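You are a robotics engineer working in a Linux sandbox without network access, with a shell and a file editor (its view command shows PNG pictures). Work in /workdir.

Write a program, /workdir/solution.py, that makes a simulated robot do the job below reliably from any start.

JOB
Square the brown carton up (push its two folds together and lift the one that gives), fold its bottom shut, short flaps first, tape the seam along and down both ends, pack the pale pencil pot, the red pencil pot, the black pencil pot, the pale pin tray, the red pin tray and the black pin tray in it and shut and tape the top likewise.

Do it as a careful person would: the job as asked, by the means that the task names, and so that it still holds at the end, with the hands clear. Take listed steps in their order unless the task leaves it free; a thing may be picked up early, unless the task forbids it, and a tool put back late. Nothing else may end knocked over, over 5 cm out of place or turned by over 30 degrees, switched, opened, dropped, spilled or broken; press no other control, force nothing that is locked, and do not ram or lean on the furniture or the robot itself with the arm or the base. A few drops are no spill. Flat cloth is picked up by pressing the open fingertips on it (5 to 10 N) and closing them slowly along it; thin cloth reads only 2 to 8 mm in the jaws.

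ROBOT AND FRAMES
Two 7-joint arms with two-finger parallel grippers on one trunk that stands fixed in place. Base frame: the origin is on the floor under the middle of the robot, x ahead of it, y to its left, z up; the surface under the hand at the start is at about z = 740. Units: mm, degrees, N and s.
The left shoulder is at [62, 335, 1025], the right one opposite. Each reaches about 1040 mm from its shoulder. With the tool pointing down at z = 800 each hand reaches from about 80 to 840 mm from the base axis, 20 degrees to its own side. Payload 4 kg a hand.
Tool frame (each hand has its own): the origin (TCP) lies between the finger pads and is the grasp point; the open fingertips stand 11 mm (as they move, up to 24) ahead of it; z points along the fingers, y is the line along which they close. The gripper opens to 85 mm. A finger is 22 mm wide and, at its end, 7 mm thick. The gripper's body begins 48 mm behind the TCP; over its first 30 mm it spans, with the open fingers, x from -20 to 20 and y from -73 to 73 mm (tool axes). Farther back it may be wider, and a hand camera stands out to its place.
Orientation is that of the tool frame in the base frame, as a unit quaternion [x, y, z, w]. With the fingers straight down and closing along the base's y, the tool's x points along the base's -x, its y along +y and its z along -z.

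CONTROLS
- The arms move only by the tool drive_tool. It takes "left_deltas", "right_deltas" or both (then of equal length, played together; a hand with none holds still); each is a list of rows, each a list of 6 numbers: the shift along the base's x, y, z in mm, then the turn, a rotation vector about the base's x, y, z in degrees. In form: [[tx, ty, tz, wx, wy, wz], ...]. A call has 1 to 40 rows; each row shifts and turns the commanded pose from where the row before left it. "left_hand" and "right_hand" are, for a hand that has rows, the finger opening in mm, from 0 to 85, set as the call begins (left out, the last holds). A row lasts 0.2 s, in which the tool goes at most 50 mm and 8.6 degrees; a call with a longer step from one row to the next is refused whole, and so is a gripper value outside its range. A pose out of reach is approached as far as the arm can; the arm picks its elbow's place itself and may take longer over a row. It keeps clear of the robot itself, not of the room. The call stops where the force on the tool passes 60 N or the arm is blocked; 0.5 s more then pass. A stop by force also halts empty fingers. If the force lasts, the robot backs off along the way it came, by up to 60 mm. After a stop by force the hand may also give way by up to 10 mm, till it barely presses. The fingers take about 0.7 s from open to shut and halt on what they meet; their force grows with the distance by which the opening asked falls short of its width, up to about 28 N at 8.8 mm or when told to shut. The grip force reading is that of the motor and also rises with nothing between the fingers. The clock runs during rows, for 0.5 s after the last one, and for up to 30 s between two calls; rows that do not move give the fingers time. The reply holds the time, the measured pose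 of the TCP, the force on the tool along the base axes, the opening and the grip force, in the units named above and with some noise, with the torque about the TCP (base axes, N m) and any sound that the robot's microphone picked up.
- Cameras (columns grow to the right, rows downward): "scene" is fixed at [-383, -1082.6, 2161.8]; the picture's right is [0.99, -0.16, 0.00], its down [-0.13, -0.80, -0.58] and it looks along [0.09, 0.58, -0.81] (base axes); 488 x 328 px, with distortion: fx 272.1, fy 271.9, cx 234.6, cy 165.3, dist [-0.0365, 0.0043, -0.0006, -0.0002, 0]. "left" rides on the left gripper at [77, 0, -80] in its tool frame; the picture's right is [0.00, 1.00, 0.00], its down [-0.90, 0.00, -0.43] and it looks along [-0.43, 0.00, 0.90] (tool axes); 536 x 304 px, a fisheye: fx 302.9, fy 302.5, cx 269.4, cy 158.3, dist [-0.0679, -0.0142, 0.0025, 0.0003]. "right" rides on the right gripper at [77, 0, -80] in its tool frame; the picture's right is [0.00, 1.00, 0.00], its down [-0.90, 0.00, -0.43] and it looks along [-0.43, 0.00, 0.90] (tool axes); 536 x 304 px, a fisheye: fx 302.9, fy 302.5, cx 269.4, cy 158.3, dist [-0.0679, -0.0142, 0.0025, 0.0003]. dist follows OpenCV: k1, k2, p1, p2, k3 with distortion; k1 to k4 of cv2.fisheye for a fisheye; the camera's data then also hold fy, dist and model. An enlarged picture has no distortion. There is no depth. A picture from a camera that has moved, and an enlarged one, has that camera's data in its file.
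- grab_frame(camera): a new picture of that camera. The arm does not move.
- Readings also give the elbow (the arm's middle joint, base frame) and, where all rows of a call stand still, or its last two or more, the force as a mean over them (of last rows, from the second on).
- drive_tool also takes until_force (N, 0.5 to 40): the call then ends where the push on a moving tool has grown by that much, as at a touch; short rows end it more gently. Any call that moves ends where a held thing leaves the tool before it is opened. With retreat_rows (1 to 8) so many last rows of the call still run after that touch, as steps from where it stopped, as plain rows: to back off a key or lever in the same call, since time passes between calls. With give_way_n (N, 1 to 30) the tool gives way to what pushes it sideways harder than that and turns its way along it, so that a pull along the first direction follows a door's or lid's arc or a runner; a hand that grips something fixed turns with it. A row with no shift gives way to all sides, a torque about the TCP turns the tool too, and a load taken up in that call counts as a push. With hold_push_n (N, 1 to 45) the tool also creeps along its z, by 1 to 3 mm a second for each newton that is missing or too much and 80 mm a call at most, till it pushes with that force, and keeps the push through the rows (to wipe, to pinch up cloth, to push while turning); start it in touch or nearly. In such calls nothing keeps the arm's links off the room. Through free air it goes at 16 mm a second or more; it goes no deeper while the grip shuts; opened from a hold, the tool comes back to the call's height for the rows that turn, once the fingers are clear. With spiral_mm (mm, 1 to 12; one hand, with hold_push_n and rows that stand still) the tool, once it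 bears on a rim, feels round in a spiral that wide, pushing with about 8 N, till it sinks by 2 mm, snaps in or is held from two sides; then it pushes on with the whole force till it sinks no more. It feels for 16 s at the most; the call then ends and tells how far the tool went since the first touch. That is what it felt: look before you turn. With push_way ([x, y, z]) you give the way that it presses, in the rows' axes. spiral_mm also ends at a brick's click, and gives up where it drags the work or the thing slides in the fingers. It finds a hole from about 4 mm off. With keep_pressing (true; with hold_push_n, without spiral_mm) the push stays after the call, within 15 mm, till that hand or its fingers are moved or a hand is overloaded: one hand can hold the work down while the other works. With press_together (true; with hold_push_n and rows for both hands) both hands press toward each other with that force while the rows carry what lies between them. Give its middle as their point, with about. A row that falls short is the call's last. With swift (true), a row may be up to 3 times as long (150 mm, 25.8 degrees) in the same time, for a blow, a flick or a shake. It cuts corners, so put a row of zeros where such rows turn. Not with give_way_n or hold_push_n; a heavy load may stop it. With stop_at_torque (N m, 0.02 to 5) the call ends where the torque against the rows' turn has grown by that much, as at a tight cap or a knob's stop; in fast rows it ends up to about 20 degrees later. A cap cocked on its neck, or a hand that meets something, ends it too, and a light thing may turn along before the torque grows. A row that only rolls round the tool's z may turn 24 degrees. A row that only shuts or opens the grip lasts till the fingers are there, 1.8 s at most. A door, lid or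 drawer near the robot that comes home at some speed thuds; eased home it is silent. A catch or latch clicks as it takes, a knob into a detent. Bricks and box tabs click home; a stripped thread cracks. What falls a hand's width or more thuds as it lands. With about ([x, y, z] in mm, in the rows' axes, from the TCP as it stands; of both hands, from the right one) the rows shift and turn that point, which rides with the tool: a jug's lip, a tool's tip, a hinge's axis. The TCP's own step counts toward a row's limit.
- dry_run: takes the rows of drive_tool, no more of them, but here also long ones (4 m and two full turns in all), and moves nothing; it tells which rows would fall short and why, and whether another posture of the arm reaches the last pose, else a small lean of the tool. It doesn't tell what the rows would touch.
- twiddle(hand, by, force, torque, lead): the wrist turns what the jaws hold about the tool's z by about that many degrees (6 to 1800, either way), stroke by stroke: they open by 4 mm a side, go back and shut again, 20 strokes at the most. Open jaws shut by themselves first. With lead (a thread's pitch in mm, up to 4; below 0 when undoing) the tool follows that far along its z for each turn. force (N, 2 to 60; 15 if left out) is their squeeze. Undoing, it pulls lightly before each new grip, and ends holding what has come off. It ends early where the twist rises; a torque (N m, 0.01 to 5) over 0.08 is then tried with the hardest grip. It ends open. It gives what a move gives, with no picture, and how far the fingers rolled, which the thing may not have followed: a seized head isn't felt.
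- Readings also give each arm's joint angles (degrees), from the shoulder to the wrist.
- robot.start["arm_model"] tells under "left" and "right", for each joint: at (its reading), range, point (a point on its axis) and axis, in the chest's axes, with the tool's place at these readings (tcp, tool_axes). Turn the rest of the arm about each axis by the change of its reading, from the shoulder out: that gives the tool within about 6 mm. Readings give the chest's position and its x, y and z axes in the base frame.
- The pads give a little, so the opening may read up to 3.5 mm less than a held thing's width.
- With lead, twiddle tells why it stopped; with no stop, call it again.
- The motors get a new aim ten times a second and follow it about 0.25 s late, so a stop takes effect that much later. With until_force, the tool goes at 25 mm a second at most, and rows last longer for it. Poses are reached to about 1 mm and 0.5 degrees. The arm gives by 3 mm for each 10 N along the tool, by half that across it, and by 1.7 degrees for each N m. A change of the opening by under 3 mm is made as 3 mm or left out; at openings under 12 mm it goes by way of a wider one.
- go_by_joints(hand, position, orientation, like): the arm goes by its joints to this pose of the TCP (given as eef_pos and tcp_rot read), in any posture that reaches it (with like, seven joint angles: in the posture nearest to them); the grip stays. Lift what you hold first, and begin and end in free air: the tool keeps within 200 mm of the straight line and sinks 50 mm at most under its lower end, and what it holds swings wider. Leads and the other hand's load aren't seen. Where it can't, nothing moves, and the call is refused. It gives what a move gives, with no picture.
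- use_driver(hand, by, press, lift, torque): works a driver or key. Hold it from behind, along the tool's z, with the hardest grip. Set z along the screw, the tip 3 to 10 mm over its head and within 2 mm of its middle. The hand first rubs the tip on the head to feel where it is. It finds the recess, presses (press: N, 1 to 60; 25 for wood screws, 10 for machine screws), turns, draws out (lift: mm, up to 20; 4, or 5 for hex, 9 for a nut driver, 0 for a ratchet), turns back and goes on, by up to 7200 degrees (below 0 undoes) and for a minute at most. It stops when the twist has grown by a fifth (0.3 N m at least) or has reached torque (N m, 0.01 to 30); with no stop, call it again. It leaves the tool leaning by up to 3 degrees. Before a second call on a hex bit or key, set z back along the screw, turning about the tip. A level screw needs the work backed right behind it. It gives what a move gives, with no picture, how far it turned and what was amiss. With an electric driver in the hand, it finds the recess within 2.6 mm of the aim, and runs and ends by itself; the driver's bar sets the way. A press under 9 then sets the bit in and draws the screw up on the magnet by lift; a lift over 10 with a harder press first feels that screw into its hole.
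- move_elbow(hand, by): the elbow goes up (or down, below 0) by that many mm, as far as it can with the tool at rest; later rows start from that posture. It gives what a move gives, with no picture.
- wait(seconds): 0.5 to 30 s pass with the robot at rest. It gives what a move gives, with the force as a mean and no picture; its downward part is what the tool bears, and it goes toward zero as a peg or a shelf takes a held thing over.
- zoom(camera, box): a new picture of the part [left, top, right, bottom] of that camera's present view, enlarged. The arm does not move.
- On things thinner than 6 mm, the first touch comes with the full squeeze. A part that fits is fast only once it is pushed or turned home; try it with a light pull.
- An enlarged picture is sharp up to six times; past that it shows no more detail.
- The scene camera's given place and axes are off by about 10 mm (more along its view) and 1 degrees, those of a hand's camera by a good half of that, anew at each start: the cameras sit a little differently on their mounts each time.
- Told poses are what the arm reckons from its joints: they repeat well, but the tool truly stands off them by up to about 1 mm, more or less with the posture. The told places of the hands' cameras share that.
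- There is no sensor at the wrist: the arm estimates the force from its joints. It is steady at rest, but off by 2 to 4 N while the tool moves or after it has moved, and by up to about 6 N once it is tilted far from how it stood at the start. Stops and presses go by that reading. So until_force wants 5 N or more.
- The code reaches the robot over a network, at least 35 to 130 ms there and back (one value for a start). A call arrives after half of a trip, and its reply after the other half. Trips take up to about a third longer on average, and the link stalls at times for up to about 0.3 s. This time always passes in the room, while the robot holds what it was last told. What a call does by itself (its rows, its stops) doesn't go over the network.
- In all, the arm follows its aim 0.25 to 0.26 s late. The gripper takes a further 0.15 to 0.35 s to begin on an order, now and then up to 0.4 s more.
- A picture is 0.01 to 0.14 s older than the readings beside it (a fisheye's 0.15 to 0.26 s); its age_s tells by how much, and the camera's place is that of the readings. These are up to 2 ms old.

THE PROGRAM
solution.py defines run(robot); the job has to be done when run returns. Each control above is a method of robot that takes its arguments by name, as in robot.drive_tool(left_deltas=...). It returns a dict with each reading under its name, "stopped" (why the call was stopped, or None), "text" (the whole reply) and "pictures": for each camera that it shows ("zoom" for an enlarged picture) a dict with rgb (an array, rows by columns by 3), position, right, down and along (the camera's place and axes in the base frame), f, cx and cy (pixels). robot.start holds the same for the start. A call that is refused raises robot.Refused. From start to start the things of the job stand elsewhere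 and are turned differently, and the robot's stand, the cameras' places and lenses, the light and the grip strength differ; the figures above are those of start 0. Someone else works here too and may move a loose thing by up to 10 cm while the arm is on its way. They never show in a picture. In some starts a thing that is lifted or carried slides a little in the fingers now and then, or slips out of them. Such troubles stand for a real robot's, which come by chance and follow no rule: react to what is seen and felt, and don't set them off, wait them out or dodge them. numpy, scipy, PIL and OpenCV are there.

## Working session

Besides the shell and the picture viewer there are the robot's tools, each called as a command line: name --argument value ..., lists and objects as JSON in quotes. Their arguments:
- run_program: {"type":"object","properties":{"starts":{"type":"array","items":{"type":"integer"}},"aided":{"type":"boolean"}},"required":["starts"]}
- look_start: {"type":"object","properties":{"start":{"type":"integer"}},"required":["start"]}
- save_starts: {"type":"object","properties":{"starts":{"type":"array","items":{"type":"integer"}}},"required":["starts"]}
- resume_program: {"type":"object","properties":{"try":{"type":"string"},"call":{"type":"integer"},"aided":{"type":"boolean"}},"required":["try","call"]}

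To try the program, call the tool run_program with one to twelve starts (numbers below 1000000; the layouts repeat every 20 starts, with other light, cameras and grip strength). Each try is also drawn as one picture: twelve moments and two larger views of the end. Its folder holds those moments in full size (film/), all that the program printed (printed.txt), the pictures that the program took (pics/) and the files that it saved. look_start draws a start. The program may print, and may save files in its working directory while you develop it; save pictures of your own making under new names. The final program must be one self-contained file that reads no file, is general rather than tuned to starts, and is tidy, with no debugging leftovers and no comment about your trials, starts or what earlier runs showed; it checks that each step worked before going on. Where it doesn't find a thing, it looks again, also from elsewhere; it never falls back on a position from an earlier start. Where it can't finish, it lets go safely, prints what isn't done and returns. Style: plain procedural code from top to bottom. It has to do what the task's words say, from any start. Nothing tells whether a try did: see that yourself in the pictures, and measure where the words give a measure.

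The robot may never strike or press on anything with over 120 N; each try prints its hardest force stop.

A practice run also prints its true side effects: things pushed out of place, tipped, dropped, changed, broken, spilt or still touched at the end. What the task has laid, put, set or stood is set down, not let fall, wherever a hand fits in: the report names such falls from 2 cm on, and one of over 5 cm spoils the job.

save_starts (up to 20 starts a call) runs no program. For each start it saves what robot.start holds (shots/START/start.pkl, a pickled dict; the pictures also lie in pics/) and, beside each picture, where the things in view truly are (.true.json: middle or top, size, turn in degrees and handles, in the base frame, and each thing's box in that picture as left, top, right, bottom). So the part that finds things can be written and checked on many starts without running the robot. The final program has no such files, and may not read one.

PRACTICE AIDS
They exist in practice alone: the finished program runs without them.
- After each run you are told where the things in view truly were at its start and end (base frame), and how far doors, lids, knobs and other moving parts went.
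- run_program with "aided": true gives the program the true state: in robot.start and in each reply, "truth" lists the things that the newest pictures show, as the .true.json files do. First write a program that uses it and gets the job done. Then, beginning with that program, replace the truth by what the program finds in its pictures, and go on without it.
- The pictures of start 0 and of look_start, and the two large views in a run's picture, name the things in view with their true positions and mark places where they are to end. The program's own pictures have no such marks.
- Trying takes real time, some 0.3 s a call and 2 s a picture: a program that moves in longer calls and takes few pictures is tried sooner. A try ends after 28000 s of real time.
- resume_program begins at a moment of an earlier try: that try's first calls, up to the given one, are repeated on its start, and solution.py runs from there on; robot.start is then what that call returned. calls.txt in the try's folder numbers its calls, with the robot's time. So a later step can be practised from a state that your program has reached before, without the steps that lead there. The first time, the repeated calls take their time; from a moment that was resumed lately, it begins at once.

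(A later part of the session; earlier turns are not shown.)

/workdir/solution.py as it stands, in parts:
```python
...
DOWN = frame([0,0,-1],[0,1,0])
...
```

View /workdir/w/m.png

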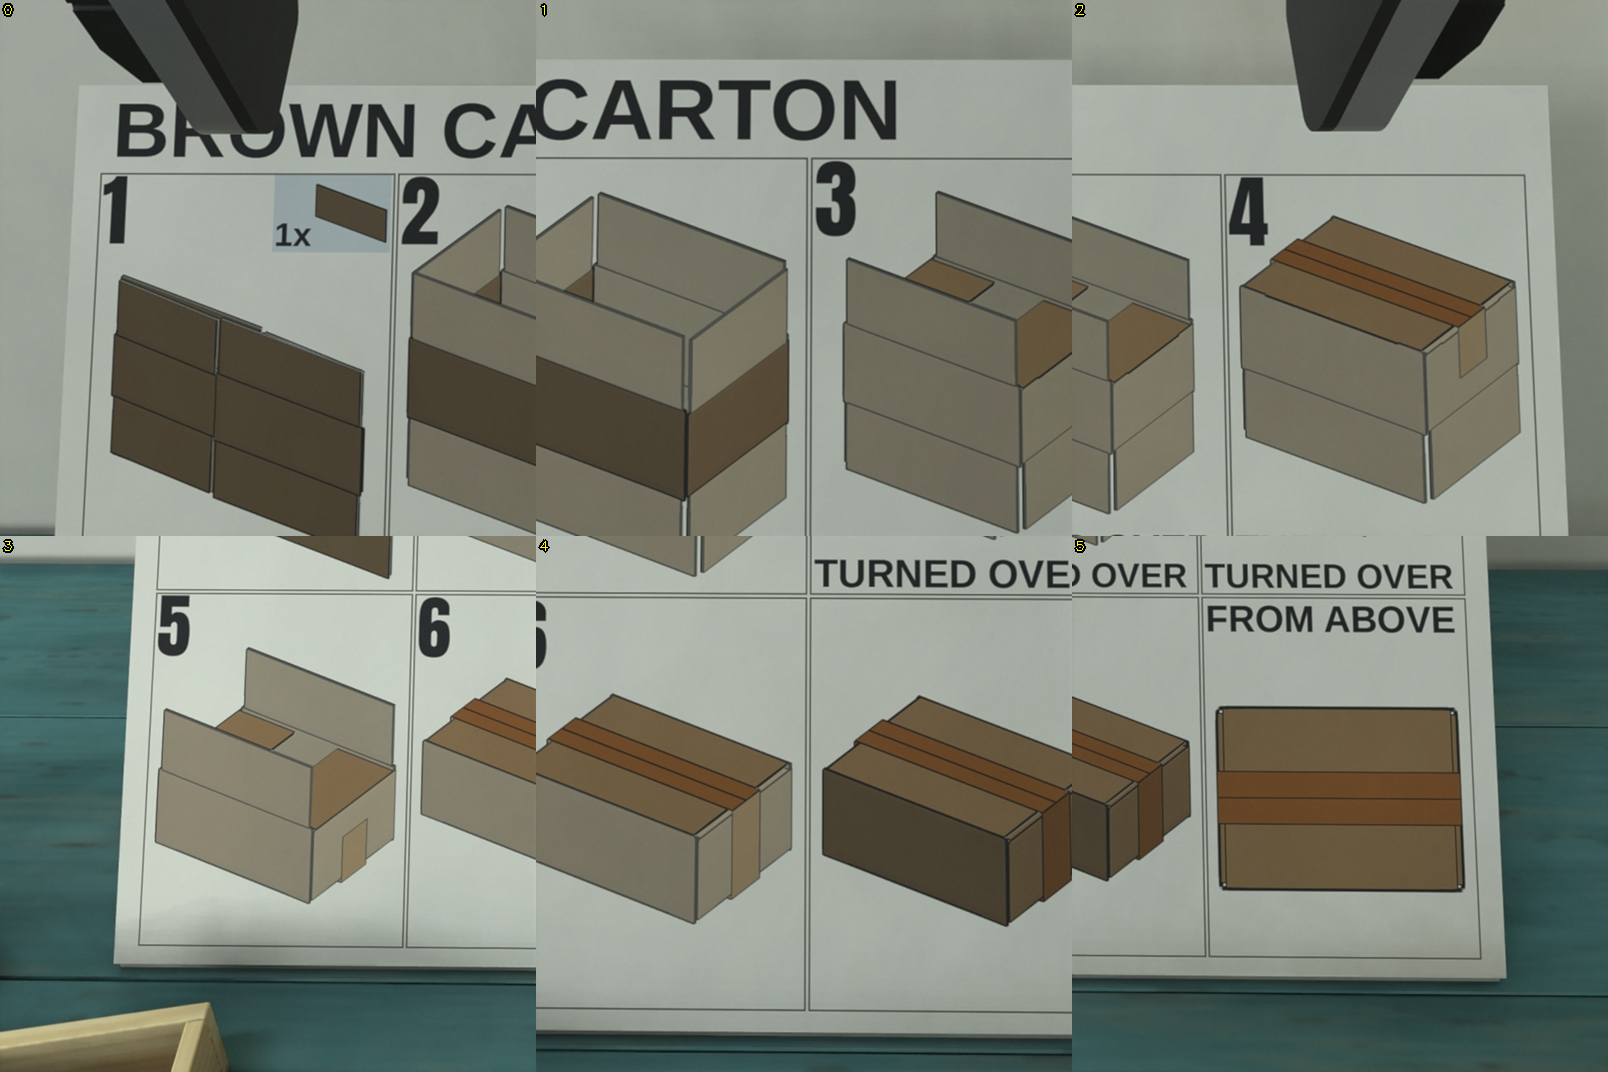

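View /workdir/w/m2.png

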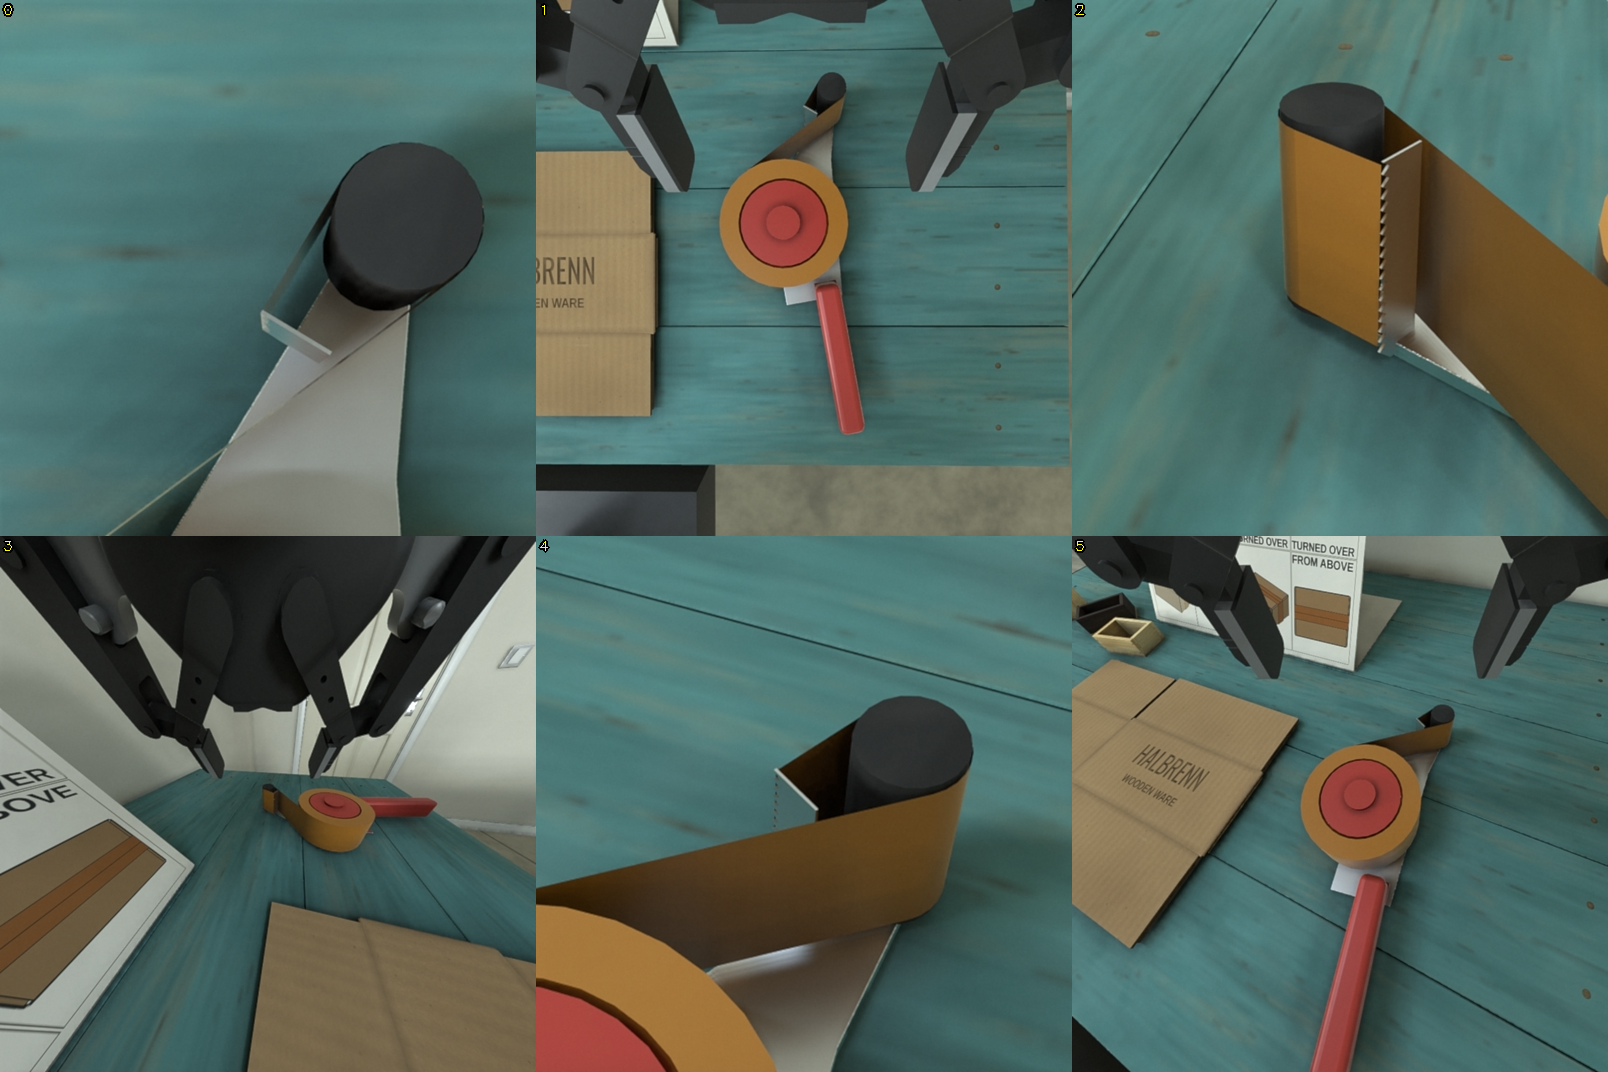

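```bash
cd /workdir; cat > w/lib1.py <<'E'
import numpy as np, cv2, pickle, json
from scipy.spatial.transform import Rotation as Rot
np.set_printoptions(precision=1, suppress=True, linewidth=200)
HANDS = ('left','right')
class S: pass
def init(robot):
    S.robot = robot; S.last = robot.start; S.n = 0
    S.cmd = {h: pose(h) for h in HANDS}
def unit(v):
    v = np.array(v, float); return v/np.linalg.norm(v)
def frame(z, y):
    z = unit(z); y = np.array(y, float); y = unit(y - z*(y@z)); return np.column_stack([np.cross(y, z), y, z])
def frame_zx(z, x):
    z = unit(z); x = np.array(x, float); x = unit(x - z*(x@z)); return np.column_stack([x, np.cross(z, x), z])
def rv(axis, deg): return Rot.from_rotvec(unit(axis)*np.radians(deg)).as_matrix()
def sind(a): return np.sin(np.radians(a))
def cosd(a): return np.cos(np.radians(a))
UP = np.array([0,0,1.]); DOWN = frame([0,0,-1],[0,1,0])
def pose(h): return np.array(S.last[h+'_eef_pos'], float), Rot.from_quat(S.last[h+'_tcp_rot']).as_matrix()
def force(h): return np.array(S.last[h+'_force'], float)
def show(tag='', hands=HANDS):
    r = S.last
    print(tag, 't', r['time'], 'stopped', r['stopped'])
    for h in hands:
        print('   ', h[0], r[h+'_eef_pos'], 'err', pose(h)[0]-S.cmd[h][0], '%.1f'%np.degrees(Rot.from_matrix(pose(h)[1]@S.cmd[h][1].T).magnitude()), 'F', r[h+'_force'], 'gap', r[h+'_finger_gap'], r[h+'_grasp_force'], [int(a) for a in r[h+'_joint angles']])
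def rows_for(ways, step=45., ang=8.):
    """ways: hand -> list of poses (equal lengths). Returns rows."""
    cur = dict(S.cmd); rows = {h: [] for h in ways}
    for i in range(len(next(iter(ways.values())))):
        d = {}
        for h in ways:
            p, R = ways[h][i]
            d[h] = np.r_[np.array(p,float)-cur[h][0], Rot.from_matrix(R@cur[h][1].T).as_rotvec(degrees=True)]
            cur[h] = (np.array(p,float), R)
        n = int(max(1, max(max(np.ceil(np.linalg.norm(x[:3])/step), np.ceil(np.linalg.norm(x[3:])/ang)) for x in d.values())))
        for h in ways: rows[h] += [[float(v) for v in d[h]/n]]*n
    return rows, cur
def go(left=None, right=None, lg=None, rg=None, step=45., ang=8., hold=0, **kw):
    ways = {h: (w if isinstance(w, list) else [w]) for h, w in (('left',left),('right',right)) if w is not None}
    for h, g in (('left',lg),('right',rg)):
        if g is not None and h not in ways: ways[h] = [S.cmd[h]]*(len(next(iter(ways.values()))) if ways else 1)
    rows, cur = rows_for(ways, step, ang)
    for h in rows: rows[h] += [[0.]*6]*hold
    n = len(next(iter(rows.values())))
    for i in range(0, n, 40):
        a = {h+'_deltas': rows[h][i:i+40] for h in rows}
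        if lg is not None: a['left_hand'] = lg
        if rg is not None: a['right_hand'] = rg
        S.last = S.robot.drive_tool(**a, **kw)
        if S.last['stopped']: break
    for h in ways:
        S.cmd[h] = pose(h) if (S.last['stopped'] or kw) else cur[h]
    return S.last
def sync():
    S.cmd = {h: pose(h) for h in HANDS}
def wait(s): S.last = S.robot.wait(seconds=s); return S.last
def save(p, name, r=None):
    pickle.dump((p, r and {k:v for k,v in r.items() if k!='pictures'}), open(name+'.pkl','wb')); cv2.imwrite(name+'.png', p['rgb'][:,:,::-1])
def grab(cam, name=None):
    r = S.robot.grab_frame(camera=cam); p = r['pictures'][cam]; S.pic = r
    if name: save(p, name, r)
    return p
def zoom(cam, box, name=None):
    r = S.robot.zoom(camera=cam, box=box); p = r['pictures']['zoom']; S.pic = r
    if name: save(p, name, r)
    return p
CAM_P = np.array([77.,0,-80]); CAM_R = np.array([[0,1,0],[-0.9027,0,-0.4302],[-0.4302,0,0.9027]]).T
def cam_pose(eye, target, up=(0,0,1)):
    al = unit(np.array(target,float)-eye); up = np.array(up,float)
    dn = unit(up - al*(up@al))
    C = np.column_stack([np.cross(dn, al), dn, al]); R = C@CAM_R.T
    return np.array(eye,float) - R@CAM_P, R
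def zoom_at(cam, X, half, name=None):
    if cam == 'scene':
        if not hasattr(S,'scene'): S.scene = S.robot.start['pictures'].get('scene') or grab('scene')
        p = S.scene; d = np.array(X,float)-p['position']; x,y,z = d@p['right'], d@p['down'], d@p['along']
        u, v = p['cx']+p['f']*x/z, p['cy']+p['f']*y/z; H, W = 328, 488; f = p['f']
    else:
        P, R = pose(cam); d = (R@CAM_R).T@(np.array(X,float)-P-R@CAM_P); x,y,z = d
        rr = np.hypot(x,y); th = np.arctan2(rr,z); td = th*(1-0.068*th**2-0.014*th**4); f = 302.9
        u, v = 269+f*td*x/rr, 158+f*td*y/rr; H, W = 304, 536
    h = half*f/np.linalg.norm(d)
    return zoom(cam, [int(max(0,u-h)),int(max(0,v-h)),int(min(W,u+h)),int(min(H,v+h))], name)
def truth(r=None):
    r = r or S.last
    return {t['name'].replace('brown carton ','').replace('brown carton','carton'): t for t in r.get('truth', [])}
def state(tag='', r=None):
    t = truth(r)
    s = ' '.join(f"{n.replace(' flap','').replace('bottom','B').replace('top','T').replace(' wall','W').replace(' ','')}={v['now']:.0f}" for n, v in sorted(t.items()) if 'now' in v)
    for n in ('carton','red tape gun'):
        if n in t: s += f" | {n} {t[n]['centre']} y{t[n]['yaw']} t{t[n]['tilt']}"
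    print(tag, s)
def snap(tag, X, half=260):
    S.n += 1; zoom_at('scene', X, half, f's{S.n:02d}_{tag}'); state(tag, S.pic)
E
cat > w/e2.py <<'E'
def run(robot):
    init(robot)
    c = truth()['carton']; yaw = c['yaw']
    u = np.array([cosd(yaw), sind(yaw), 0]); v = np.cross(UP, u)
    O = np.array(c['centre'])-110*u; O[2] = 740
    C = O+150*u+80*UP
    def P(a, b, z): return O+a*u+b*v+z*UP
    def tip(p, R, off=(0,0,22)): return (p-R@np.array(off,float), R)
    RL = frame_zx(-UP*cosd(10)+u*sind(10), -u)
    RR = frame_zx(-UP*cosd(12)-u*sind(12), u)
    Lo, Ro = (-11,0,22), (-11,0,22)
    go(left=tip(P(-10,0,120),RL,Lo), right=tip(P(392,0,120),RR,Ro), lg=40, rg=40)
    show('above')
    go(left=tip(P(-10,0,15),RL,Lo), right=tip(P(392,0,15),RR,Ro), hold=2)
    show('low')
    for h, a, R in (('left',-10,RL),('right',392,RR)):
        go(**{h: tip(P(a,0,-10),R,Lo)}, step=3, until_force=6); show('touch', [h]); print(S.last['text'].split('\n')[:3])
        go(**{h: S.cmd[h]}, hold=2); show('zero', [h])
        go(**{h: (S.cmd[h][0]-UP*3, R)}, hold=2); show('down3', [h])
        go(**{h: S.cmd[h]}, hold=2); show('zero', [h])
        go(**{h: S.cmd[h]}, hold=2); show('zero', [h])
        for k in range(4):
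            go(**{h: (S.cmd[h][0]+UP*2, R)}, hold=2); show('up2', [h])
    snap('down', C)
E
cat w/lib1.py w/e2.py > solution.py
```

```text
(no output)
```

run_program --starts '[3]' --aided true

```text
start 3: the program ran to its end; ended at 29 s after 21 calls; force stops 0; side effects: none; picture: runs/004_start3/film.png
truly, at the start (base frame, mm): brown carton middle [373.0, -155.0, 742.0], turned -90.0 degrees; pale pencil pot middle [572.0, 179.0, 775.0], turned -32.0 degrees; brown carton inside top [331.0, -155.0, 823.0], turned -90.0 degrees; red pencil pot middle [383.0, 103.0, 775.0], turned -168.0 degrees; black pencil pot middle [235.0, 185.0, 775.0], turned 3.0 degrees; pale pin tray middle [545.0, -47.0, 757.0], turned -80.0 degrees; red pin tray middle [345.0, 256.0, 757.0], turned 152.0 degrees; black pin tray middle [581.0, 64.0, 757.0], turned 144.0 degrees; leaflet middle [707.0, -235.0, 873.0], turned -90.0 degrees; brown carton front top flap middle [462.0, -155.0, 742.0], turned to 0.0 degrees (shut 90.0, open 0.0); brown carton left top flap middle [458.0, -125.0, 748.0], turned to 0.0 degrees (shut 90.0, open 0.0); brown carton back top flap middle [462.0, -315.0, 751.0], turned to 0.0 degrees (shut 90.0, open 0.0); brown carton left wall middle [373.0, -125.0, 748.0], turned to 2.0 degrees (shut 90.0, open 0.0); brown carton back wall middle [373.0, -315.0, 751.0], turned to 178.0 degrees (shut 90.0, open 0.0); brown carton left bottom flap middle [288.0, -125.0, 748.0], turned to 0.0 degrees (shut 90.0, open 0.0); brown carton front bottom flap middle [284.0, -155.0, 742.0], turned to 0.0 degrees (shut 90.0, open 0.0)
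truly, at the end (base frame, mm): brown carton middle [373.0, -155.0, 742.0], turned -90.0 degrees; pale pencil pot middle [572.0, 179.0, 775.0], turned -32.0 degrees; brown carton inside top [331.0, -155.0, 823.0], turned -90.0 degrees; red pencil pot middle [383.0, 103.0, 775.0], turned -168.0 degrees; black pencil pot middle [235.0, 185.0, 775.0], turned 3.0 degrees; pale pin tray middle [545.0, -47.0, 757.0], turned -80.0 degrees; red pin tray middle [345.0, 256.0, 757.0], turned 152.0 degrees; black pin tray middle [581.0, 64.0, 757.0], turned 144.0 degrees; brown carton right wall middle [373.0, -345.0, 745.0], turned to 2.0 degrees (shut 90.0, open 0.0); brown carton right top flap middle [458.0, -345.0, 745.0], turned to -0.0 degrees (shut 90.0, open 0.0); brown carton back wall middle [373.0, -315.0, 751.0], turned to 178.0 degrees (shut 90.0, open 0.0); brown carton back top flap middle [462.0, -315.0, 751.0], turned to 0.0 degrees (shut 90.0, open 0.0); brown carton right bottom flap middle [288.0, -345.0, 745.0], turned to -0.0 degrees (shut 90.0, open 0.0); brown carton back bottom flap middle [284.0, -315.0, 751.0], turned to 0.0 degrees (shut 90.0, open 0.0); brown carton left wall middle [373.0, -125.0, 748.0], turned to 2.0 degrees (shut 90.0, open 0.0); brown carton left top flap middle [458.0, -125.0, 748.0], turned to 0.0 degrees (shut 90.0, open 0.0)
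truly, parts that move: brown carton front top flap turns from 90 (shut) to 0 (open) degrees: 0 at the start, 0 to 0 on the way, 0 at the end; brown carton left top flap turns from 90 (shut) to 0 (open) degrees: 0 at the start, 0 to 0 on the way, 0 at the end; brown carton back top flap turns from 90 (shut) to 0 (open) degrees: 0 at the start, 0 to 0 on the way, 0 at the end; brown carton left wall turns from 90 (shut) to 0 (open) degrees: 2 at the start, 2 to 2 on the way, 2 at the end; brown carton back wall turns from 90 (shut) to 0 (open) degrees: 178 at the start, 178 to 178 on the way, 178 at the end; brown carton left bottom flap turns from 90 (shut) to 0 (open) degrees: 0 at the start, 0 to 0 on the way, 0 at the end; brown carton front bottom flap turns from 90 (shut) to 0 (open) degrees: 0 at the start, 0 to 0 on the way, 0 at the end; brown carton back bottom flap turns from 90 (shut) to 0 (open) degrees: 0 at the start, 0 to 0 on the way, 0 at the end
] err [-0.1 -0.1  0.3] 0.2 F [-0.1, -0.6, -0.9] gap 40.0 0.1 [-6, 61, -68, 111, 68, 52, 175]
zero t 10.5 stopped None
    l [400.2, 47.9, 782.9] err [ 0.  -0.1  0.5] 0.2 F [-0.1, -0.5, -0.7] gap 40.0 0.1 [-6, 61, -68, 111, 68, 52, 175]
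zero t 11.7 stopped None
    l [400.1, 47.9, 782.8] err [-0.1 -0.1  0.4] 0.2 F [-0.2, -0.5, -0.8] gap 40.0 0.0 [-6, 61, -68, 111, 68, 52, 175]
up2 t 12.9 stopped None
    l [400.5, 47.9, 784.8] err [ 0.3 -0.1  0.4] 0.2 F [0.8, 0.4, -0.5] gap 40.0 0.0 [-6, 61, -68, 111, 68, 52, 175]
up2 t 14.2 stopped None
    l [400.2, 48.1, 786.9] err [0.  0.1 0.5] 0.2 F [-0.8, -1.0, 0.2] gap 40.0 0.1 [-6, 61, -69, 111, 68, 53, 175]
up2 t 15.4 stopped None
    l [400.4, 48.2, 788.8] err [0.2 0.2 0.4] 0.2 F [1.7, 0.1, -0.5] gap 40.0 0.0 [-6, 61, -69, 111, 68, 53, 175]
up2 t 16.6 stopped None
    l [400.5, 48.1, 790.8] err [0.3 0.1 0.4] 0.2 F [0.9, 0.8, -1.7] gap 40.0 0.1 [-7, 61, -70, 111, 68, 54, 175]
touch t 19.1 stopped None
    r [404.3, -383.0, 819.2] err [0. 0. 0.] 0.0 F [2.0, -2.7, -0.4] gap 40.0 0.1 [-51, 103, -124, 122, 81, 117, 175]
['time: 19.1', 'left_eef_pos: [400.4, 48.0, 790.8]', 'left_tcp_rot: [0.705, 0.704, -0.061, 0.06]']
zero t 20.5 stopped None
    r [404.4, -383.0, 819.3] err [0.1 0.  0.1] 0.0 F [2.2, -2.6, -0.3] gap 40.0 0.1 [-51, 103, -124, 122, 81, 117, 175]
down3 t 21.3 stopped None
    r [404.4, -383.0, 819.3] err [0.1 0.  3.1] 25.6 F [2.2, -2.7, -0.4] gap 40.0 0.1 [-51, 103, -124, 122, 81, 117, 175]
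zero t 22.6 stopped None
    r [404.4, -383.0, 819.3] err [0.1 0.  3.1] 25.6 F [2.0, -2.7, -0.5] gap 40.0 0.0 [-51, 103, -124, 122, 81, 117, 175]
zero t 23.8 stopped None
    r [404.4, -383.0, 819.3] err [0.1 0.  3.1] 25.6 F [2.2, -2.7, -0.4] gap 40.0 0.1 [-51, 103, -124, 122, 81, 117, 175]
up2 t 25.0 stopped None
    r [404.1, -383.2, 820.7] err [-0.2 -0.2  2.5] 25.6 F [1.7, -1.3, -1.5] gap 40.0 0.1 [-51, 102, -124, 122, 81, 117, 175]
up2 t 26.2 stopped None
    r [404.2, -383.1, 822.9] err [-0.1 -0.1  2.7] 25.6 F [-0.4, -1.2, -0.9] gap 40.0 0.0 [-51, 102, -124, 121, 80, 117, 175]
up2 t 27.4 stopped None
    r [404.4, -382.8, 825.0] err [0.1 0.2 2.8] 25.6 F [0.9, -1.4, -0.9] gap 40.0 0.0 [-51, 102, -124, 121, 80, 117, 175]
up2 t 28.6 stopped None
    r [404.3, -383.2, 827.0] err [ 0.  -0.2  2.8] 25.6 F [1.6, -2.5, -0.5] gap 40.0 0.2 [-52, 101, -124, 121, 80, 116, 175]
down backB=0 backT=0 backW=178 frontT=0 leftB=0 leftT=0 leftW=2 | carton [373.0, -155.0, 742.0] y-90.0 t0 | red tape gun [392.0, -571.0, 769.0] y10.0 t0
```

```bash
cd /workdir; cat > w/kin.py <<'E'
ARM = {}
def skew(a): return np.array([[0,-a[2],a[1]],[a[2],0,-a[0]],[-a[1],a[0],0]])
def load_arms(start):
    for h in HANDS:
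        m = start['arm_model'][h]; ax = [unit(a) for a in m['axis']]
        ARM[h] = dict(at=np.array(m['at']), lim=np.array(m['range']), pt=np.array(m['point'])+np.array(start['chest position']), ax=np.array(ax),
                      K=[skew(a) for a in ax], tcp=np.array(m['tcp'])+np.array(start['chest position']), R=Rot.from_matrix(np.array(m['tool_axes']).T).as_matrix())
def fk(h, q):
    m = ARM[h]; d = np.radians(q-m['at']); R = np.eye(3); t = np.zeros(3); pts = np.zeros((7,3)); axs = np.zeros((7,3))
    for i in range(7):
        pts[i] = R@m['pt'][i]+t; axs[i] = R@m['ax'][i]; K = m['K'][i]
        R = R@(np.eye(3)+np.sin(d[i])*K+(1-np.cos(d[i]))*K@K); t = pts[i]-R@m['pt'][i]
    return R@m['tcp']+t, R@m['R'], pts, axs
def ik(h, q, p, R, iters=60, w=300.):
    q = np.array(q, float); lim = ARM[h]['lim']
    for _ in range(iters):
        p1, R1, pts, axs = fk(h, q)
        e = np.r_[p-p1, w*cv2.Rodrigues(R@R1.T)[0].ravel()]
        n = np.linalg.norm(e)
        if n < 0.3: return q, True
        J = np.vstack([np.cross(axs, p1-pts).T, w*axs.T])
        dq = np.degrees(J.T@np.linalg.solve(J@J.T+100*np.eye(6), e*min(1, 60/n)))
        q = np.clip(q+dq, lim[:,0], lim[:,1])
    return q, False
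def joints(h): return np.array(S.last[h+'_joint angles'])
E
cat > w/t1.py <<'E'
exec(open('w/lib1.py').read()); exec(open('w/kin.py').read())
d=pickle.load(open('shots/3/start.pkl','rb')); load_arms(d)
for h in HANDS:
    p,R,pts,axs=fk(h,np.zeros(7)); print(h,p,R,pts,axs,sep='\n')
def follow(h,q,p,R,n=20):
    p0,R0,_,_=fk(h,q); w=Rot.from_matrix(R@R0.T).as_rotvec()
    for k in range(1,n+1):
        q,ok=ik(h,q,p0+(p-p0)*k/n,Rot.from_rotvec(w*k/n).as_matrix()@R0)
    return q,ok
print(follow('left',ARM['left']['at'],np.array([450,250,1100.]),DOWN), 'true [-14.2, 14.5, -34.0, 82.5, 8.1, 85.4, 160.4]')
q,ok=follow('right',ARM['right']['at'],np.array([480,-235,1000.]),rv([0,1,0],-35)@DOWN); print(q,'true [-33.0, 5.5, -57.5, 124.4, 43.9, 26.2, 121.4]')
print(follow('right',np.array([-33.0, 5.5, -57.5, 124.4, 43.9, 26.2, 121.4]),np.array([400,-560,1000.]),DOWN),'true [-82.3, 45.9, -89.7, 94.3, 45.3, 86.1, 169.4]')
print(fk('right',np.array([105.5, -83.8, 53.3, 94.8, 75.1, 117.4, 175.1]))[0],'true [436.7, -583.0, 957.5]')
E
python3 w/t1.py
```

```text
left
[  60.   328.8 2069.5]
[[-1. -0.  0.]
 [ 0. -1. -0.]
 [ 0. -0.  1.]]
[[  59.9  330.1  896.4]
 [  59.9  335.4 1024.8]
 [  59.9  341.8 1235.2]
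 [  59.9  335.5 1445.6]
 [  59.9  329.1 1654.1]
 [  59.9  328.9 1760. ]
 [  60.   328.8 1927.4]]
[[ 0.  0. -1.]
 [-0.  1.  0.]
 [ 0.  0.  1.]
 [-0.  1. -0.]
 [-0. -0.  1.]
 [-0.  1.  0.]
 [ 0. -0.  1.]]
right
[  59.8 -328.5 2069.4]
[[-1.  0. -0.]
 [-0. -1.  0.]
 [-0.  0.  1.]]
[[  59.9 -329.9  896.4]
 [  59.9 -335.3 1024.8]
 [  59.8 -341.7 1235.2]
 [  59.9 -335.3 1445.6]
 [  59.8 -328.9 1654. ]
 [  59.8 -328.7 1759.9]
 [  59.8 -328.6 1927.4]]
[[ 0.  0.  1.]
 [ 0.  1.  0.]
 [ 0. -0. -1.]
 [ 0.  1. -0.]
 [ 0.  0. -1.]
 [ 0.  1. -0.]
 [ 0. -0. -1.]]
(array([-14.1,  14.4, -33.9,  82.5,   8. ,  85.5, 160.5]), True) true [-14.2, 14.5, -34.0, 82.5, 8.1, 85.4, 160.4]
[-24.1   4.  -47.  124.9  39.8  24.3 125.5] true [-33.0, 5.5, -57.5, 124.4, 43.9, 26.2, 121.4]
(array([-81.1,  39.7, -81.4,  94.1,  39.7,  81.3, 175. ]), True) true [-82.3, 45.9, -89.7, 94.3, 45.3, 86.1, 169.4]
[ 436.7 -583.5  957.9] true [436.7, -583.0, 957.5]
```

```bash
cd /workdir; cat > w/kin.py <<'E'
ARM = {}
def skew(a): return np.array([[0,-a[2],a[1]],[a[2],0,-a[0]],[-a[1],a[0],0]])
def load_arms(start):
    for h in HANDS:
        m = start['arm_model'][h]; ax = [unit(a) for a in m['axis']]; chest = np.array(start['chest position'])
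        ARM[h] = dict(at=np.array(m['at']), lim=np.array(m['range']), pt=np.array(m['point'])+chest, ax=np.array(ax),
                      K=[skew(a) for a in ax], tcp=np.array(m['tcp'])+chest, R=Rot.from_matrix(np.array(m['tool_axes']).T).as_matrix())
def fk(h, Q):
    m = ARM[h]; d = np.radians(Q-m['at']); n = len(Q)
    R = np.tile(np.eye(3), (n,1,1)); t = np.zeros((n,3)); pts = np.zeros((n,7,3)); axs = np.zeros((n,7,3))
    s, c = np.sin(d)[...,None,None], 1-np.cos(d)[...,None,None]
    for i in range(7):
        pts[:,i] = R@m['pt'][i]+t; axs[:,i] = R@m['ax'][i]; K = m['K'][i]
        R = R@(np.eye(3)+s[:,i]*K+c[:,i]*(K@K)); t = pts[:,i]-R@m['pt'][i]
    return R@m['tcp']+t, R@m['R'], pts, axs
def ik(h, Q, p, R, iters=40, w=300.):
    Q = np.array(Q, float)
    for _ in range(iters):
        p1, R1, pts, axs = fk(h, Q)
        e = np.hstack([p-p1, w*Rot.from_matrix(R@R1.transpose(0,2,1)).as_rotvec()])
        n = np.linalg.norm(e, axis=1)
        if n.max() < 0.5: break
        Jt = np.concatenate([np.cross(axs, p1[:,None]-pts), w*axs], axis=2)
        e *= np.minimum(1, 120/(n+1e-9))[:,None]
        Q += np.degrees(Jt@np.linalg.solve(Jt.transpose(0,2,1)@Jt+100*np.eye(6), e[...,None]))[...,0]
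    return Q, n, pts
def joints(h): return np.array(S.last[h+'_joint angles'])
def densify(path, step=60., ang=15.):
    out = [path[0]]
    for p, R in path[1:]:
        p0, R0 = out[-1]; w = Rot.from_matrix(R@R0.T).as_rotvec()
        n = int(max(1, np.ceil(np.linalg.norm(p-p0)/step), np.ceil(np.degrees(np.linalg.norm(w))/ang)))
        out += [(p0+(p-p0)*k/n, Rot.from_rotvec(w*k/n).as_matrix()@R0) for k in range(1, n+1)]
    return out
def strain(h, Q, miss, pts):
    room = ARM[h]['lim'][:,1]-np.abs(Q)
    room[:,3] = np.minimum(145-Q[:,3], Q[:,3]-2)
    c = (np.maximum(0, 22-room)**2).sum(1)/50+np.minimum(miss, 100)*(miss > 1)
    c += (np.maximum(0, 1150-pts[:,3,2])/50)**2+(1450-pts[:,3,2])/300
    side = 1 if h == 'left' else -1
    c += (np.maximum(0, 200-side*pts[:,3,1])/60)**2
    return c
def path_cost(h, Q, path):
    worst = np.zeros(len(Q)); tr = []
    for p, R in densify(path):
        Q, miss, pts = ik(h, Q, p, R, 5); worst = np.maximum(worst, strain(h, Q, miss, pts)); tr.append(Q)
    return worst, np.array(tr)
def postures(h, p, R):
    side = 1 if h == 'left' else -1
    az = -side*np.degrees(np.arctan2(p[1]-side*330, p[0]-60))
    Q = np.array([[az+j3*0.8, 30, j3, 90, j5, j6, j7] for j3 in range(-90, 91, 20) for j5, j6 in ((0,70),(90,70),(-90,70)) for j7 in (-90, 90)], float)
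    Q, miss, _ = ik(h, Q, p, R, 50); Q = Q[miss < 1]
    flip = Q+[0,0,0,0,180,0,180]; flip[:,5] *= -1
    Q = (np.vstack([Q, flip])+180) % 360-180
    Q = Q[((Q > ARM[h]['lim'][:,0]) & (Q < ARM[h]['lim'][:,1])).all(1)]
    return Q[np.unique(np.round(Q/8), axis=0, return_index=True)[1]]
def best_posture(h, path, verbose=False):
    Q = postures(h, *path[0])
    if not len(Q): return None, 1e3
    c, tr = path_cost(h, Q, path); k = np.argmin(c)
    if verbose: print('  posture', h, 'cost %.1f'%c[k], tr[0,k].astype(int), tr[-1,k].astype(int), 'max', np.abs(tr[:,k]).max(0).astype(int))
    return Q[k], c[k]
def enter(h, path, verbose=True):
    q, c = best_posture(h, path, verbose)
    p, R = path[0]
    S.last = S.robot.go_by_joints(hand=h, position=[float(v) for v in p], orientation=[float(v) for v in Rot.from_matrix(R).as_quat()], like=[float(v) for v in q])
    S.cmd[h] = pose(h)
E
cat > w/e2.py <<'E'
def run(robot):
    init(robot); load_arms(robot.start)
    c = truth()['carton']; yaw = c['yaw']
    u = np.array([cosd(yaw), sind(yaw), 0]); v = np.cross(UP, u)
    O = np.array(c['centre'])-110*u; O[2] = 740
    C = O+150*u+80*UP
    def P(a, b, z): return O+a*u+b*v+z*UP
    def tip(p, R, off=(0,0,22)): return (p-R@np.array(off,float), R)
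    RL = frame_zx(-UP*cosd(10)+u*sind(10), -u)
    RR = frame_zx(-UP*cosd(12)-u*sind(12), u)
    Lo, Ro = (-11,0,22), (-11,0,22)
    enter('left', [tip(P(-10,0,250),RL,Lo), tip(P(-10,0,0),RL,Lo)]); print(S.last['text'])
    enter('right', [tip(P(392,0,250),RR,Ro), tip(P(392,0,0),RR,Ro), tip(P(200,0,160),RR,Ro)])
    show('above')
    go(left=tip(P(-10,0,15),RL,Lo), right=tip(P(392,0,15),RR,Ro), lg=40, rg=40, hold=2)
    show('low')
    for h, a, R in (('left',-10,RL),('right',392,RR)):
        go(**{h: tip(P(a,0,-10),R,Lo)}, step=3, until_force=6); show('touch', [h]); print(S.last['text'].split('\n')[:3])
        go(**{h: S.cmd[h]}, hold=2); show('zero', [h])
        go(**{h: (S.cmd[h][0]-UP*3, R)}, hold=2); show('down3', [h])
        go(**{h: S.cmd[h]}, hold=2); show('zero', [h])
        go(**{h: S.cmd[h]}, hold=2); show('zero', [h])
        for k in range(3):
            go(**{h: (S.cmd[h][0]+UP*2, R)}, hold=2); show('up2', [h])
    snap('down', C)
E
cat w/lib1.py w/kin.py w/e2.py > solution.py
```

```text
(no output)
```

run_program --starts '[3]' --aided true

```text
start 3: the program ran to its end; ended at 50 s after 20 calls; force stops 0; side effects: none; picture: runs/005_start3/film.png
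truly, at the start (base frame, mm): brown carton middle [373.0, -155.0, 742.0], turned -90.0 degrees; pale pencil pot middle [572.0, 179.0, 775.0], turned -32.0 degrees; brown carton inside top [331.0, -155.0, 823.0], turned -90.0 degrees; red pencil pot middle [383.0, 103.0, 775.0], turned -168.0 degrees; black pencil pot middle [235.0, 185.0, 775.0], turned 3.0 degrees; pale pin tray middle [545.0, -47.0, 757.0], turned -80.0 degrees; red pin tray middle [345.0, 256.0, 757.0], turned 152.0 degrees; black pin tray middle [581.0, 64.0, 757.0], turned 144.0 degrees; leaflet middle [707.0, -235.0, 873.0], turned -90.0 degrees; brown carton front top flap middle [462.0, -155.0, 742.0], turned to 0.0 degrees (shut 90.0, open 0.0); brown carton left top flap middle [458.0, -125.0, 748.0], turned to 0.0 degrees (shut 90.0, open 0.0); brown carton back top flap middle [462.0, -315.0, 751.0], turned to 0.0 degrees (shut 90.0, open 0.0); brown carton left wall middle [373.0, -125.0, 748.0], turned to 2.0 degrees (shut 90.0, open 0.0); brown carton back wall middle [373.0, -315.0, 751.0], turned to 178.0 degrees (shut 90.0, open 0.0); brown carton left bottom flap middle [288.0, -125.0, 748.0], turned to 0.0 degrees (shut 90.0, open 0.0); brown carton front bottom flap middle [284.0, -155.0, 742.0], turned to 0.0 degrees (shut 90.0, open 0.0)
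truly, at the end (base frame, mm): brown carton middle [373.0, -155.0, 742.0], turned -90.0 degrees; pale pencil pot middle [572.0, 179.0, 775.0], turned -32.0 degrees; brown carton inside top [331.0, -155.0, 823.0], turned -90.0 degrees; red pencil pot middle [383.0, 103.0, 775.0], turned -168.0 degrees; black pencil pot middle [235.0, 185.0, 775.0], turned 3.0 degrees; pale pin tray middle [545.0, -47.0, 757.0], turned -80.0 degrees; red pin tray middle [345.0, 256.0, 757.0], turned 152.0 degrees; black pin tray middle [581.0, 64.0, 757.0], turned 144.0 degrees; brown carton left wall middle [373.0, -125.0, 748.0], turned to 2.0 degrees (shut 90.0, open 0.0); brown carton right wall middle [373.0, -345.0, 745.0], turned to 2.0 degrees (shut 90.0, open 0.0); red tape gun middle [392.0, -571.0, 769.0], turned 10.0 degrees; brown carton left top flap middle [458.0, -125.0, 748.0], turned to 0.0 degrees (shut 90.0, open 0.0); brown carton left bottom flap middle [288.0, -125.0, 748.0], turned to 0.0 degrees (shut 90.0, open 0.0); brown carton right bottom flap middle [288.0, -345.0, 745.0], turned to -0.0 degrees (shut 90.0, open 0.0); brown carton back wall middle [373.0, -315.0, 751.0], turned to 178.0 degrees (shut 90.0, open 0.0); brown carton right top flap middle [458.0, -345.0, 745.0], turned to -0.0 degrees (shut 90.0, open 0.0)
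truly, parts that move: brown carton front top flap turns from 90 (shut) to 0 (open) degrees: 0 at the start, 0 to 0 on the way, 0 at the end; brown carton left top flap turns from 90 (shut) to 0 (open) degrees: 0 at the start, 0 to 0 on the way, 0 at the end; brown carton back top flap turns from 90 (shut) to 0 (open) degrees: 0 at the start, 0 to 0 on the way, 0 at the end; brown carton left wall turns from 90 (shut) to 0 (open) degrees: 2 at the start, 2 to 2 on the way, 2 at the end; brown carton back wall turns from 90 (shut) to 0 (open) degrees: 178 at the start, 178 to 178 on the way, 178 at the end; brown carton left bottom flap turns from 90 (shut) to 0 (open) degrees: 0 at the start, 0 to 0 on the way, 0 at the end; brown carton front bottom flap turns from 90 (shut) to 0 (open) degrees: 0 at the start, 0 to 0 on the way, 0 at the end; brown carton back bottom flap turns from 90 (shut) to 0 (open) degrees: 0 at the start, 0 to 0 on the way, 0 at the end
r [ 0.2 -0.1  0. ] 0.0 F [0.4, -0.7, -0.6] gap 40.0 0.0 [29, 43, -20, 108, 17, 23, -149]
down3 t 33.4 stopped None
    l [372.5, -21.3, 764.4] err [ 0.3 -0.1  2.9] 0.1 F [-0.6, 0.6, 5.3] gap 40.0 0.3 [29, 43, -20, 108, 17, 23, -149]
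zero t 34.6 stopped None
    l [372.5, -21.3, 764.4] err [ 0.3 -0.1  2.9] 0.1 F [-0.6, 0.6, 5.4] gap 40.0 0.7 [29, 43, -20, 108, 17, 23, -149]
zero t 35.8 stopped None
    l [372.5, -21.3, 764.4] err [ 0.3 -0.1  2.9] 0.1 F [-0.4, 0.6, 5.3] gap 40.0 0.1 [29, 43, -20, 108, 17, 23, -149]
up2 t 37.0 stopped None
    l [372.5, -21.3, 764.5] err [ 0.3 -0.1  1. ] 0.1 F [0.0, -0.2, 1.8] gap 40.0 0.1 [29, 43, -20, 108, 17, 23, -149]
up2 t 38.3 stopped None
    l [372.8, -21.4, 765.4] err [ 0.6 -0.2 -0.1] 0.1 F [-0.4, 1.1, -1.1] gap 40.0 0.2 [29, 43, -20, 108, 17, 23, -149]
up2 t 39.5 stopped None
    l [373.5, -21.0, 767.9] err [1.3 0.2 0.4] 0.1 F [-0.5, 0.9, -0.9] gap 40.0 0.1 [29, 43, -21, 108, 17, 24, -149]
touch t 41.3 stopped stopped in row 6 (right hand): the force on the tool changed by as much as was asked; the commanded pose now lies on the row's line, as far along as the tool got
    r [372.6, -452.9, 764.2] err [0. 0. 0.] 0.0 F [1.0, -1.7, 1.0] gap 40.0 0.0 [-37, 37, -9, 122, -11, 27, -49]
['time: 41.3', 'left_eef_pos: [373.5, -21.0, 767.8]', 'left_tcp_rot: [0.704, 0.705, -0.062, 0.062]']
zero t 42.5 stopped None
    r [372.6, -453.1, 764.3] err [ 0.  -0.2  0.1] 0.2 F [0.9, -1.9, 0.6] gap 40.0 0.1 [-37, 37, -9, 122, -11, 27, -49]
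down3 t 43.7 stopped None
    r [372.4, -452.9, 764.1] err [-0.2  0.   2.9] 0.1 F [-0.7, -1.2, 5.9] gap 40.0 0.1 [-37, 37, -8, 122, -10, 27, -49]
zero t 45.0 stopped None
    r [372.4, -452.9, 764.1] err [-0.2  0.   2.9] 0.1 F [-0.5, -1.2, 5.8] gap 40.0 0.1 [-37, 37, -8, 122, -10, 27, -49]
zero t 46.2 stopped None
    r [372.5, -452.9, 764.1] err [-0.1  0.   2.9] 0.1 F [-0.5, -1.2, 5.9] gap 40.0 0.0 [-37, 37, -8, 122, -10, 27, -49]
up2 t 47.4 stopped None
    r [372.6, -452.9, 764.2] err [0. 0. 1.] 0.1 F [0.0, -1.6, 1.3] gap 40.0 0.8 [-37, 37, -8, 122, -11, 27, -49]
up2 t 48.6 stopped None
    r [371.4, -452.9, 765.0] err [-1.2  0.  -0.2] 0.2 F [0.6, -1.5, -0.1] gap 39.6 0.1 [-37, 37, -9, 122, -11, 27, -49]
up2 t 49.8 stopped None
    r [371.9, -452.9, 767.3] err [-0.7  0.   0.1] 0.2 F [0.7, -0.3, -0.4] gap 39.6 0.0 [-37, 37, -8, 122, -11, 27, -49]
down backB=0 backW=178 frontB=0 frontT=0 leftB=0 leftT=0 leftW=2 | carton [373.0, -155.0, 742.0] y-90.0 t0 | red tape gun [392.0, -571.0, 769.0] y10.0 t0
```

```bash
cd /workdir; cat > w/e2.py <<'E'
def run(robot):
    init(robot); load_arms(robot.start)
    c = truth()['carton']; yaw = c['yaw']
    u = np.array([cosd(yaw), sind(yaw), 0]); v = np.cross(UP, u)
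    O = np.array(c['centre'])-110*u; O[2] = 740
    C = O+150*u+80*UP
    def P(a, b, z): return O+a*u+b*v+z*UP
    def tip(p, R, off=(-11,0,22.7)): return (p-R@np.array(off,float), R)
    def RL(t): return frame_zx(-UP*cosd(t)+u*sind(t), -u)
    def RR(t): return frame_zx(-UP*cosd(t)-u*sind(t), u)
    enter('left', [tip(P(-10,0,250),RL(5)), tip(P(-10,0,0),RL(5)), tip(P(40,0,0),RL(60))], False)
    enter('right', [tip(P(392,0,250),RR(10)), tip(P(392,0,0),RR(10)), tip(P(200,0,160),RR(10))], False)
    go(left=tip(P(-12,0,15),RL(5)), right=tip(P(392,0,15),RR(10)), lg=50, rg=50, hold=2)
    go(left=tip(P(-12,0,1.5),RL(5)), right=tip(P(392,0,2),RR(10)), hold=2)
    go(left=tip(P(-2,0,1.5),RL(5)), step=3); show('left in', ['left'])
    go(right=tip(P(370,0,2),RR(10)), step=2, until_force=7); show('right in')
    def tipat(h): p, R = pose(h); q = p+R@np.array([-11,0,22.7])-O; return np.array([q@u, q@v, q[2]])
    print(tipat('left'), tipat('right'))
    snap('touch', C)
    a0 = tipat('right')[0]-160
    sq = 3
    for th0, th1 in ((0,6),(6,15),(15,40),(40,70)):
        go(right=[tip(P(a0+160*cosd(t)-sq,0,2+160*sind(t)),RR(10)) for t in np.linspace(th0,th1,6)], hold=2); show(f'arc {th1}')
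        snap(f'arc{th1}', C)
E
cat w/lib1.py w/kin.py w/e2.py > solution.py
```

```text
(no output)
```

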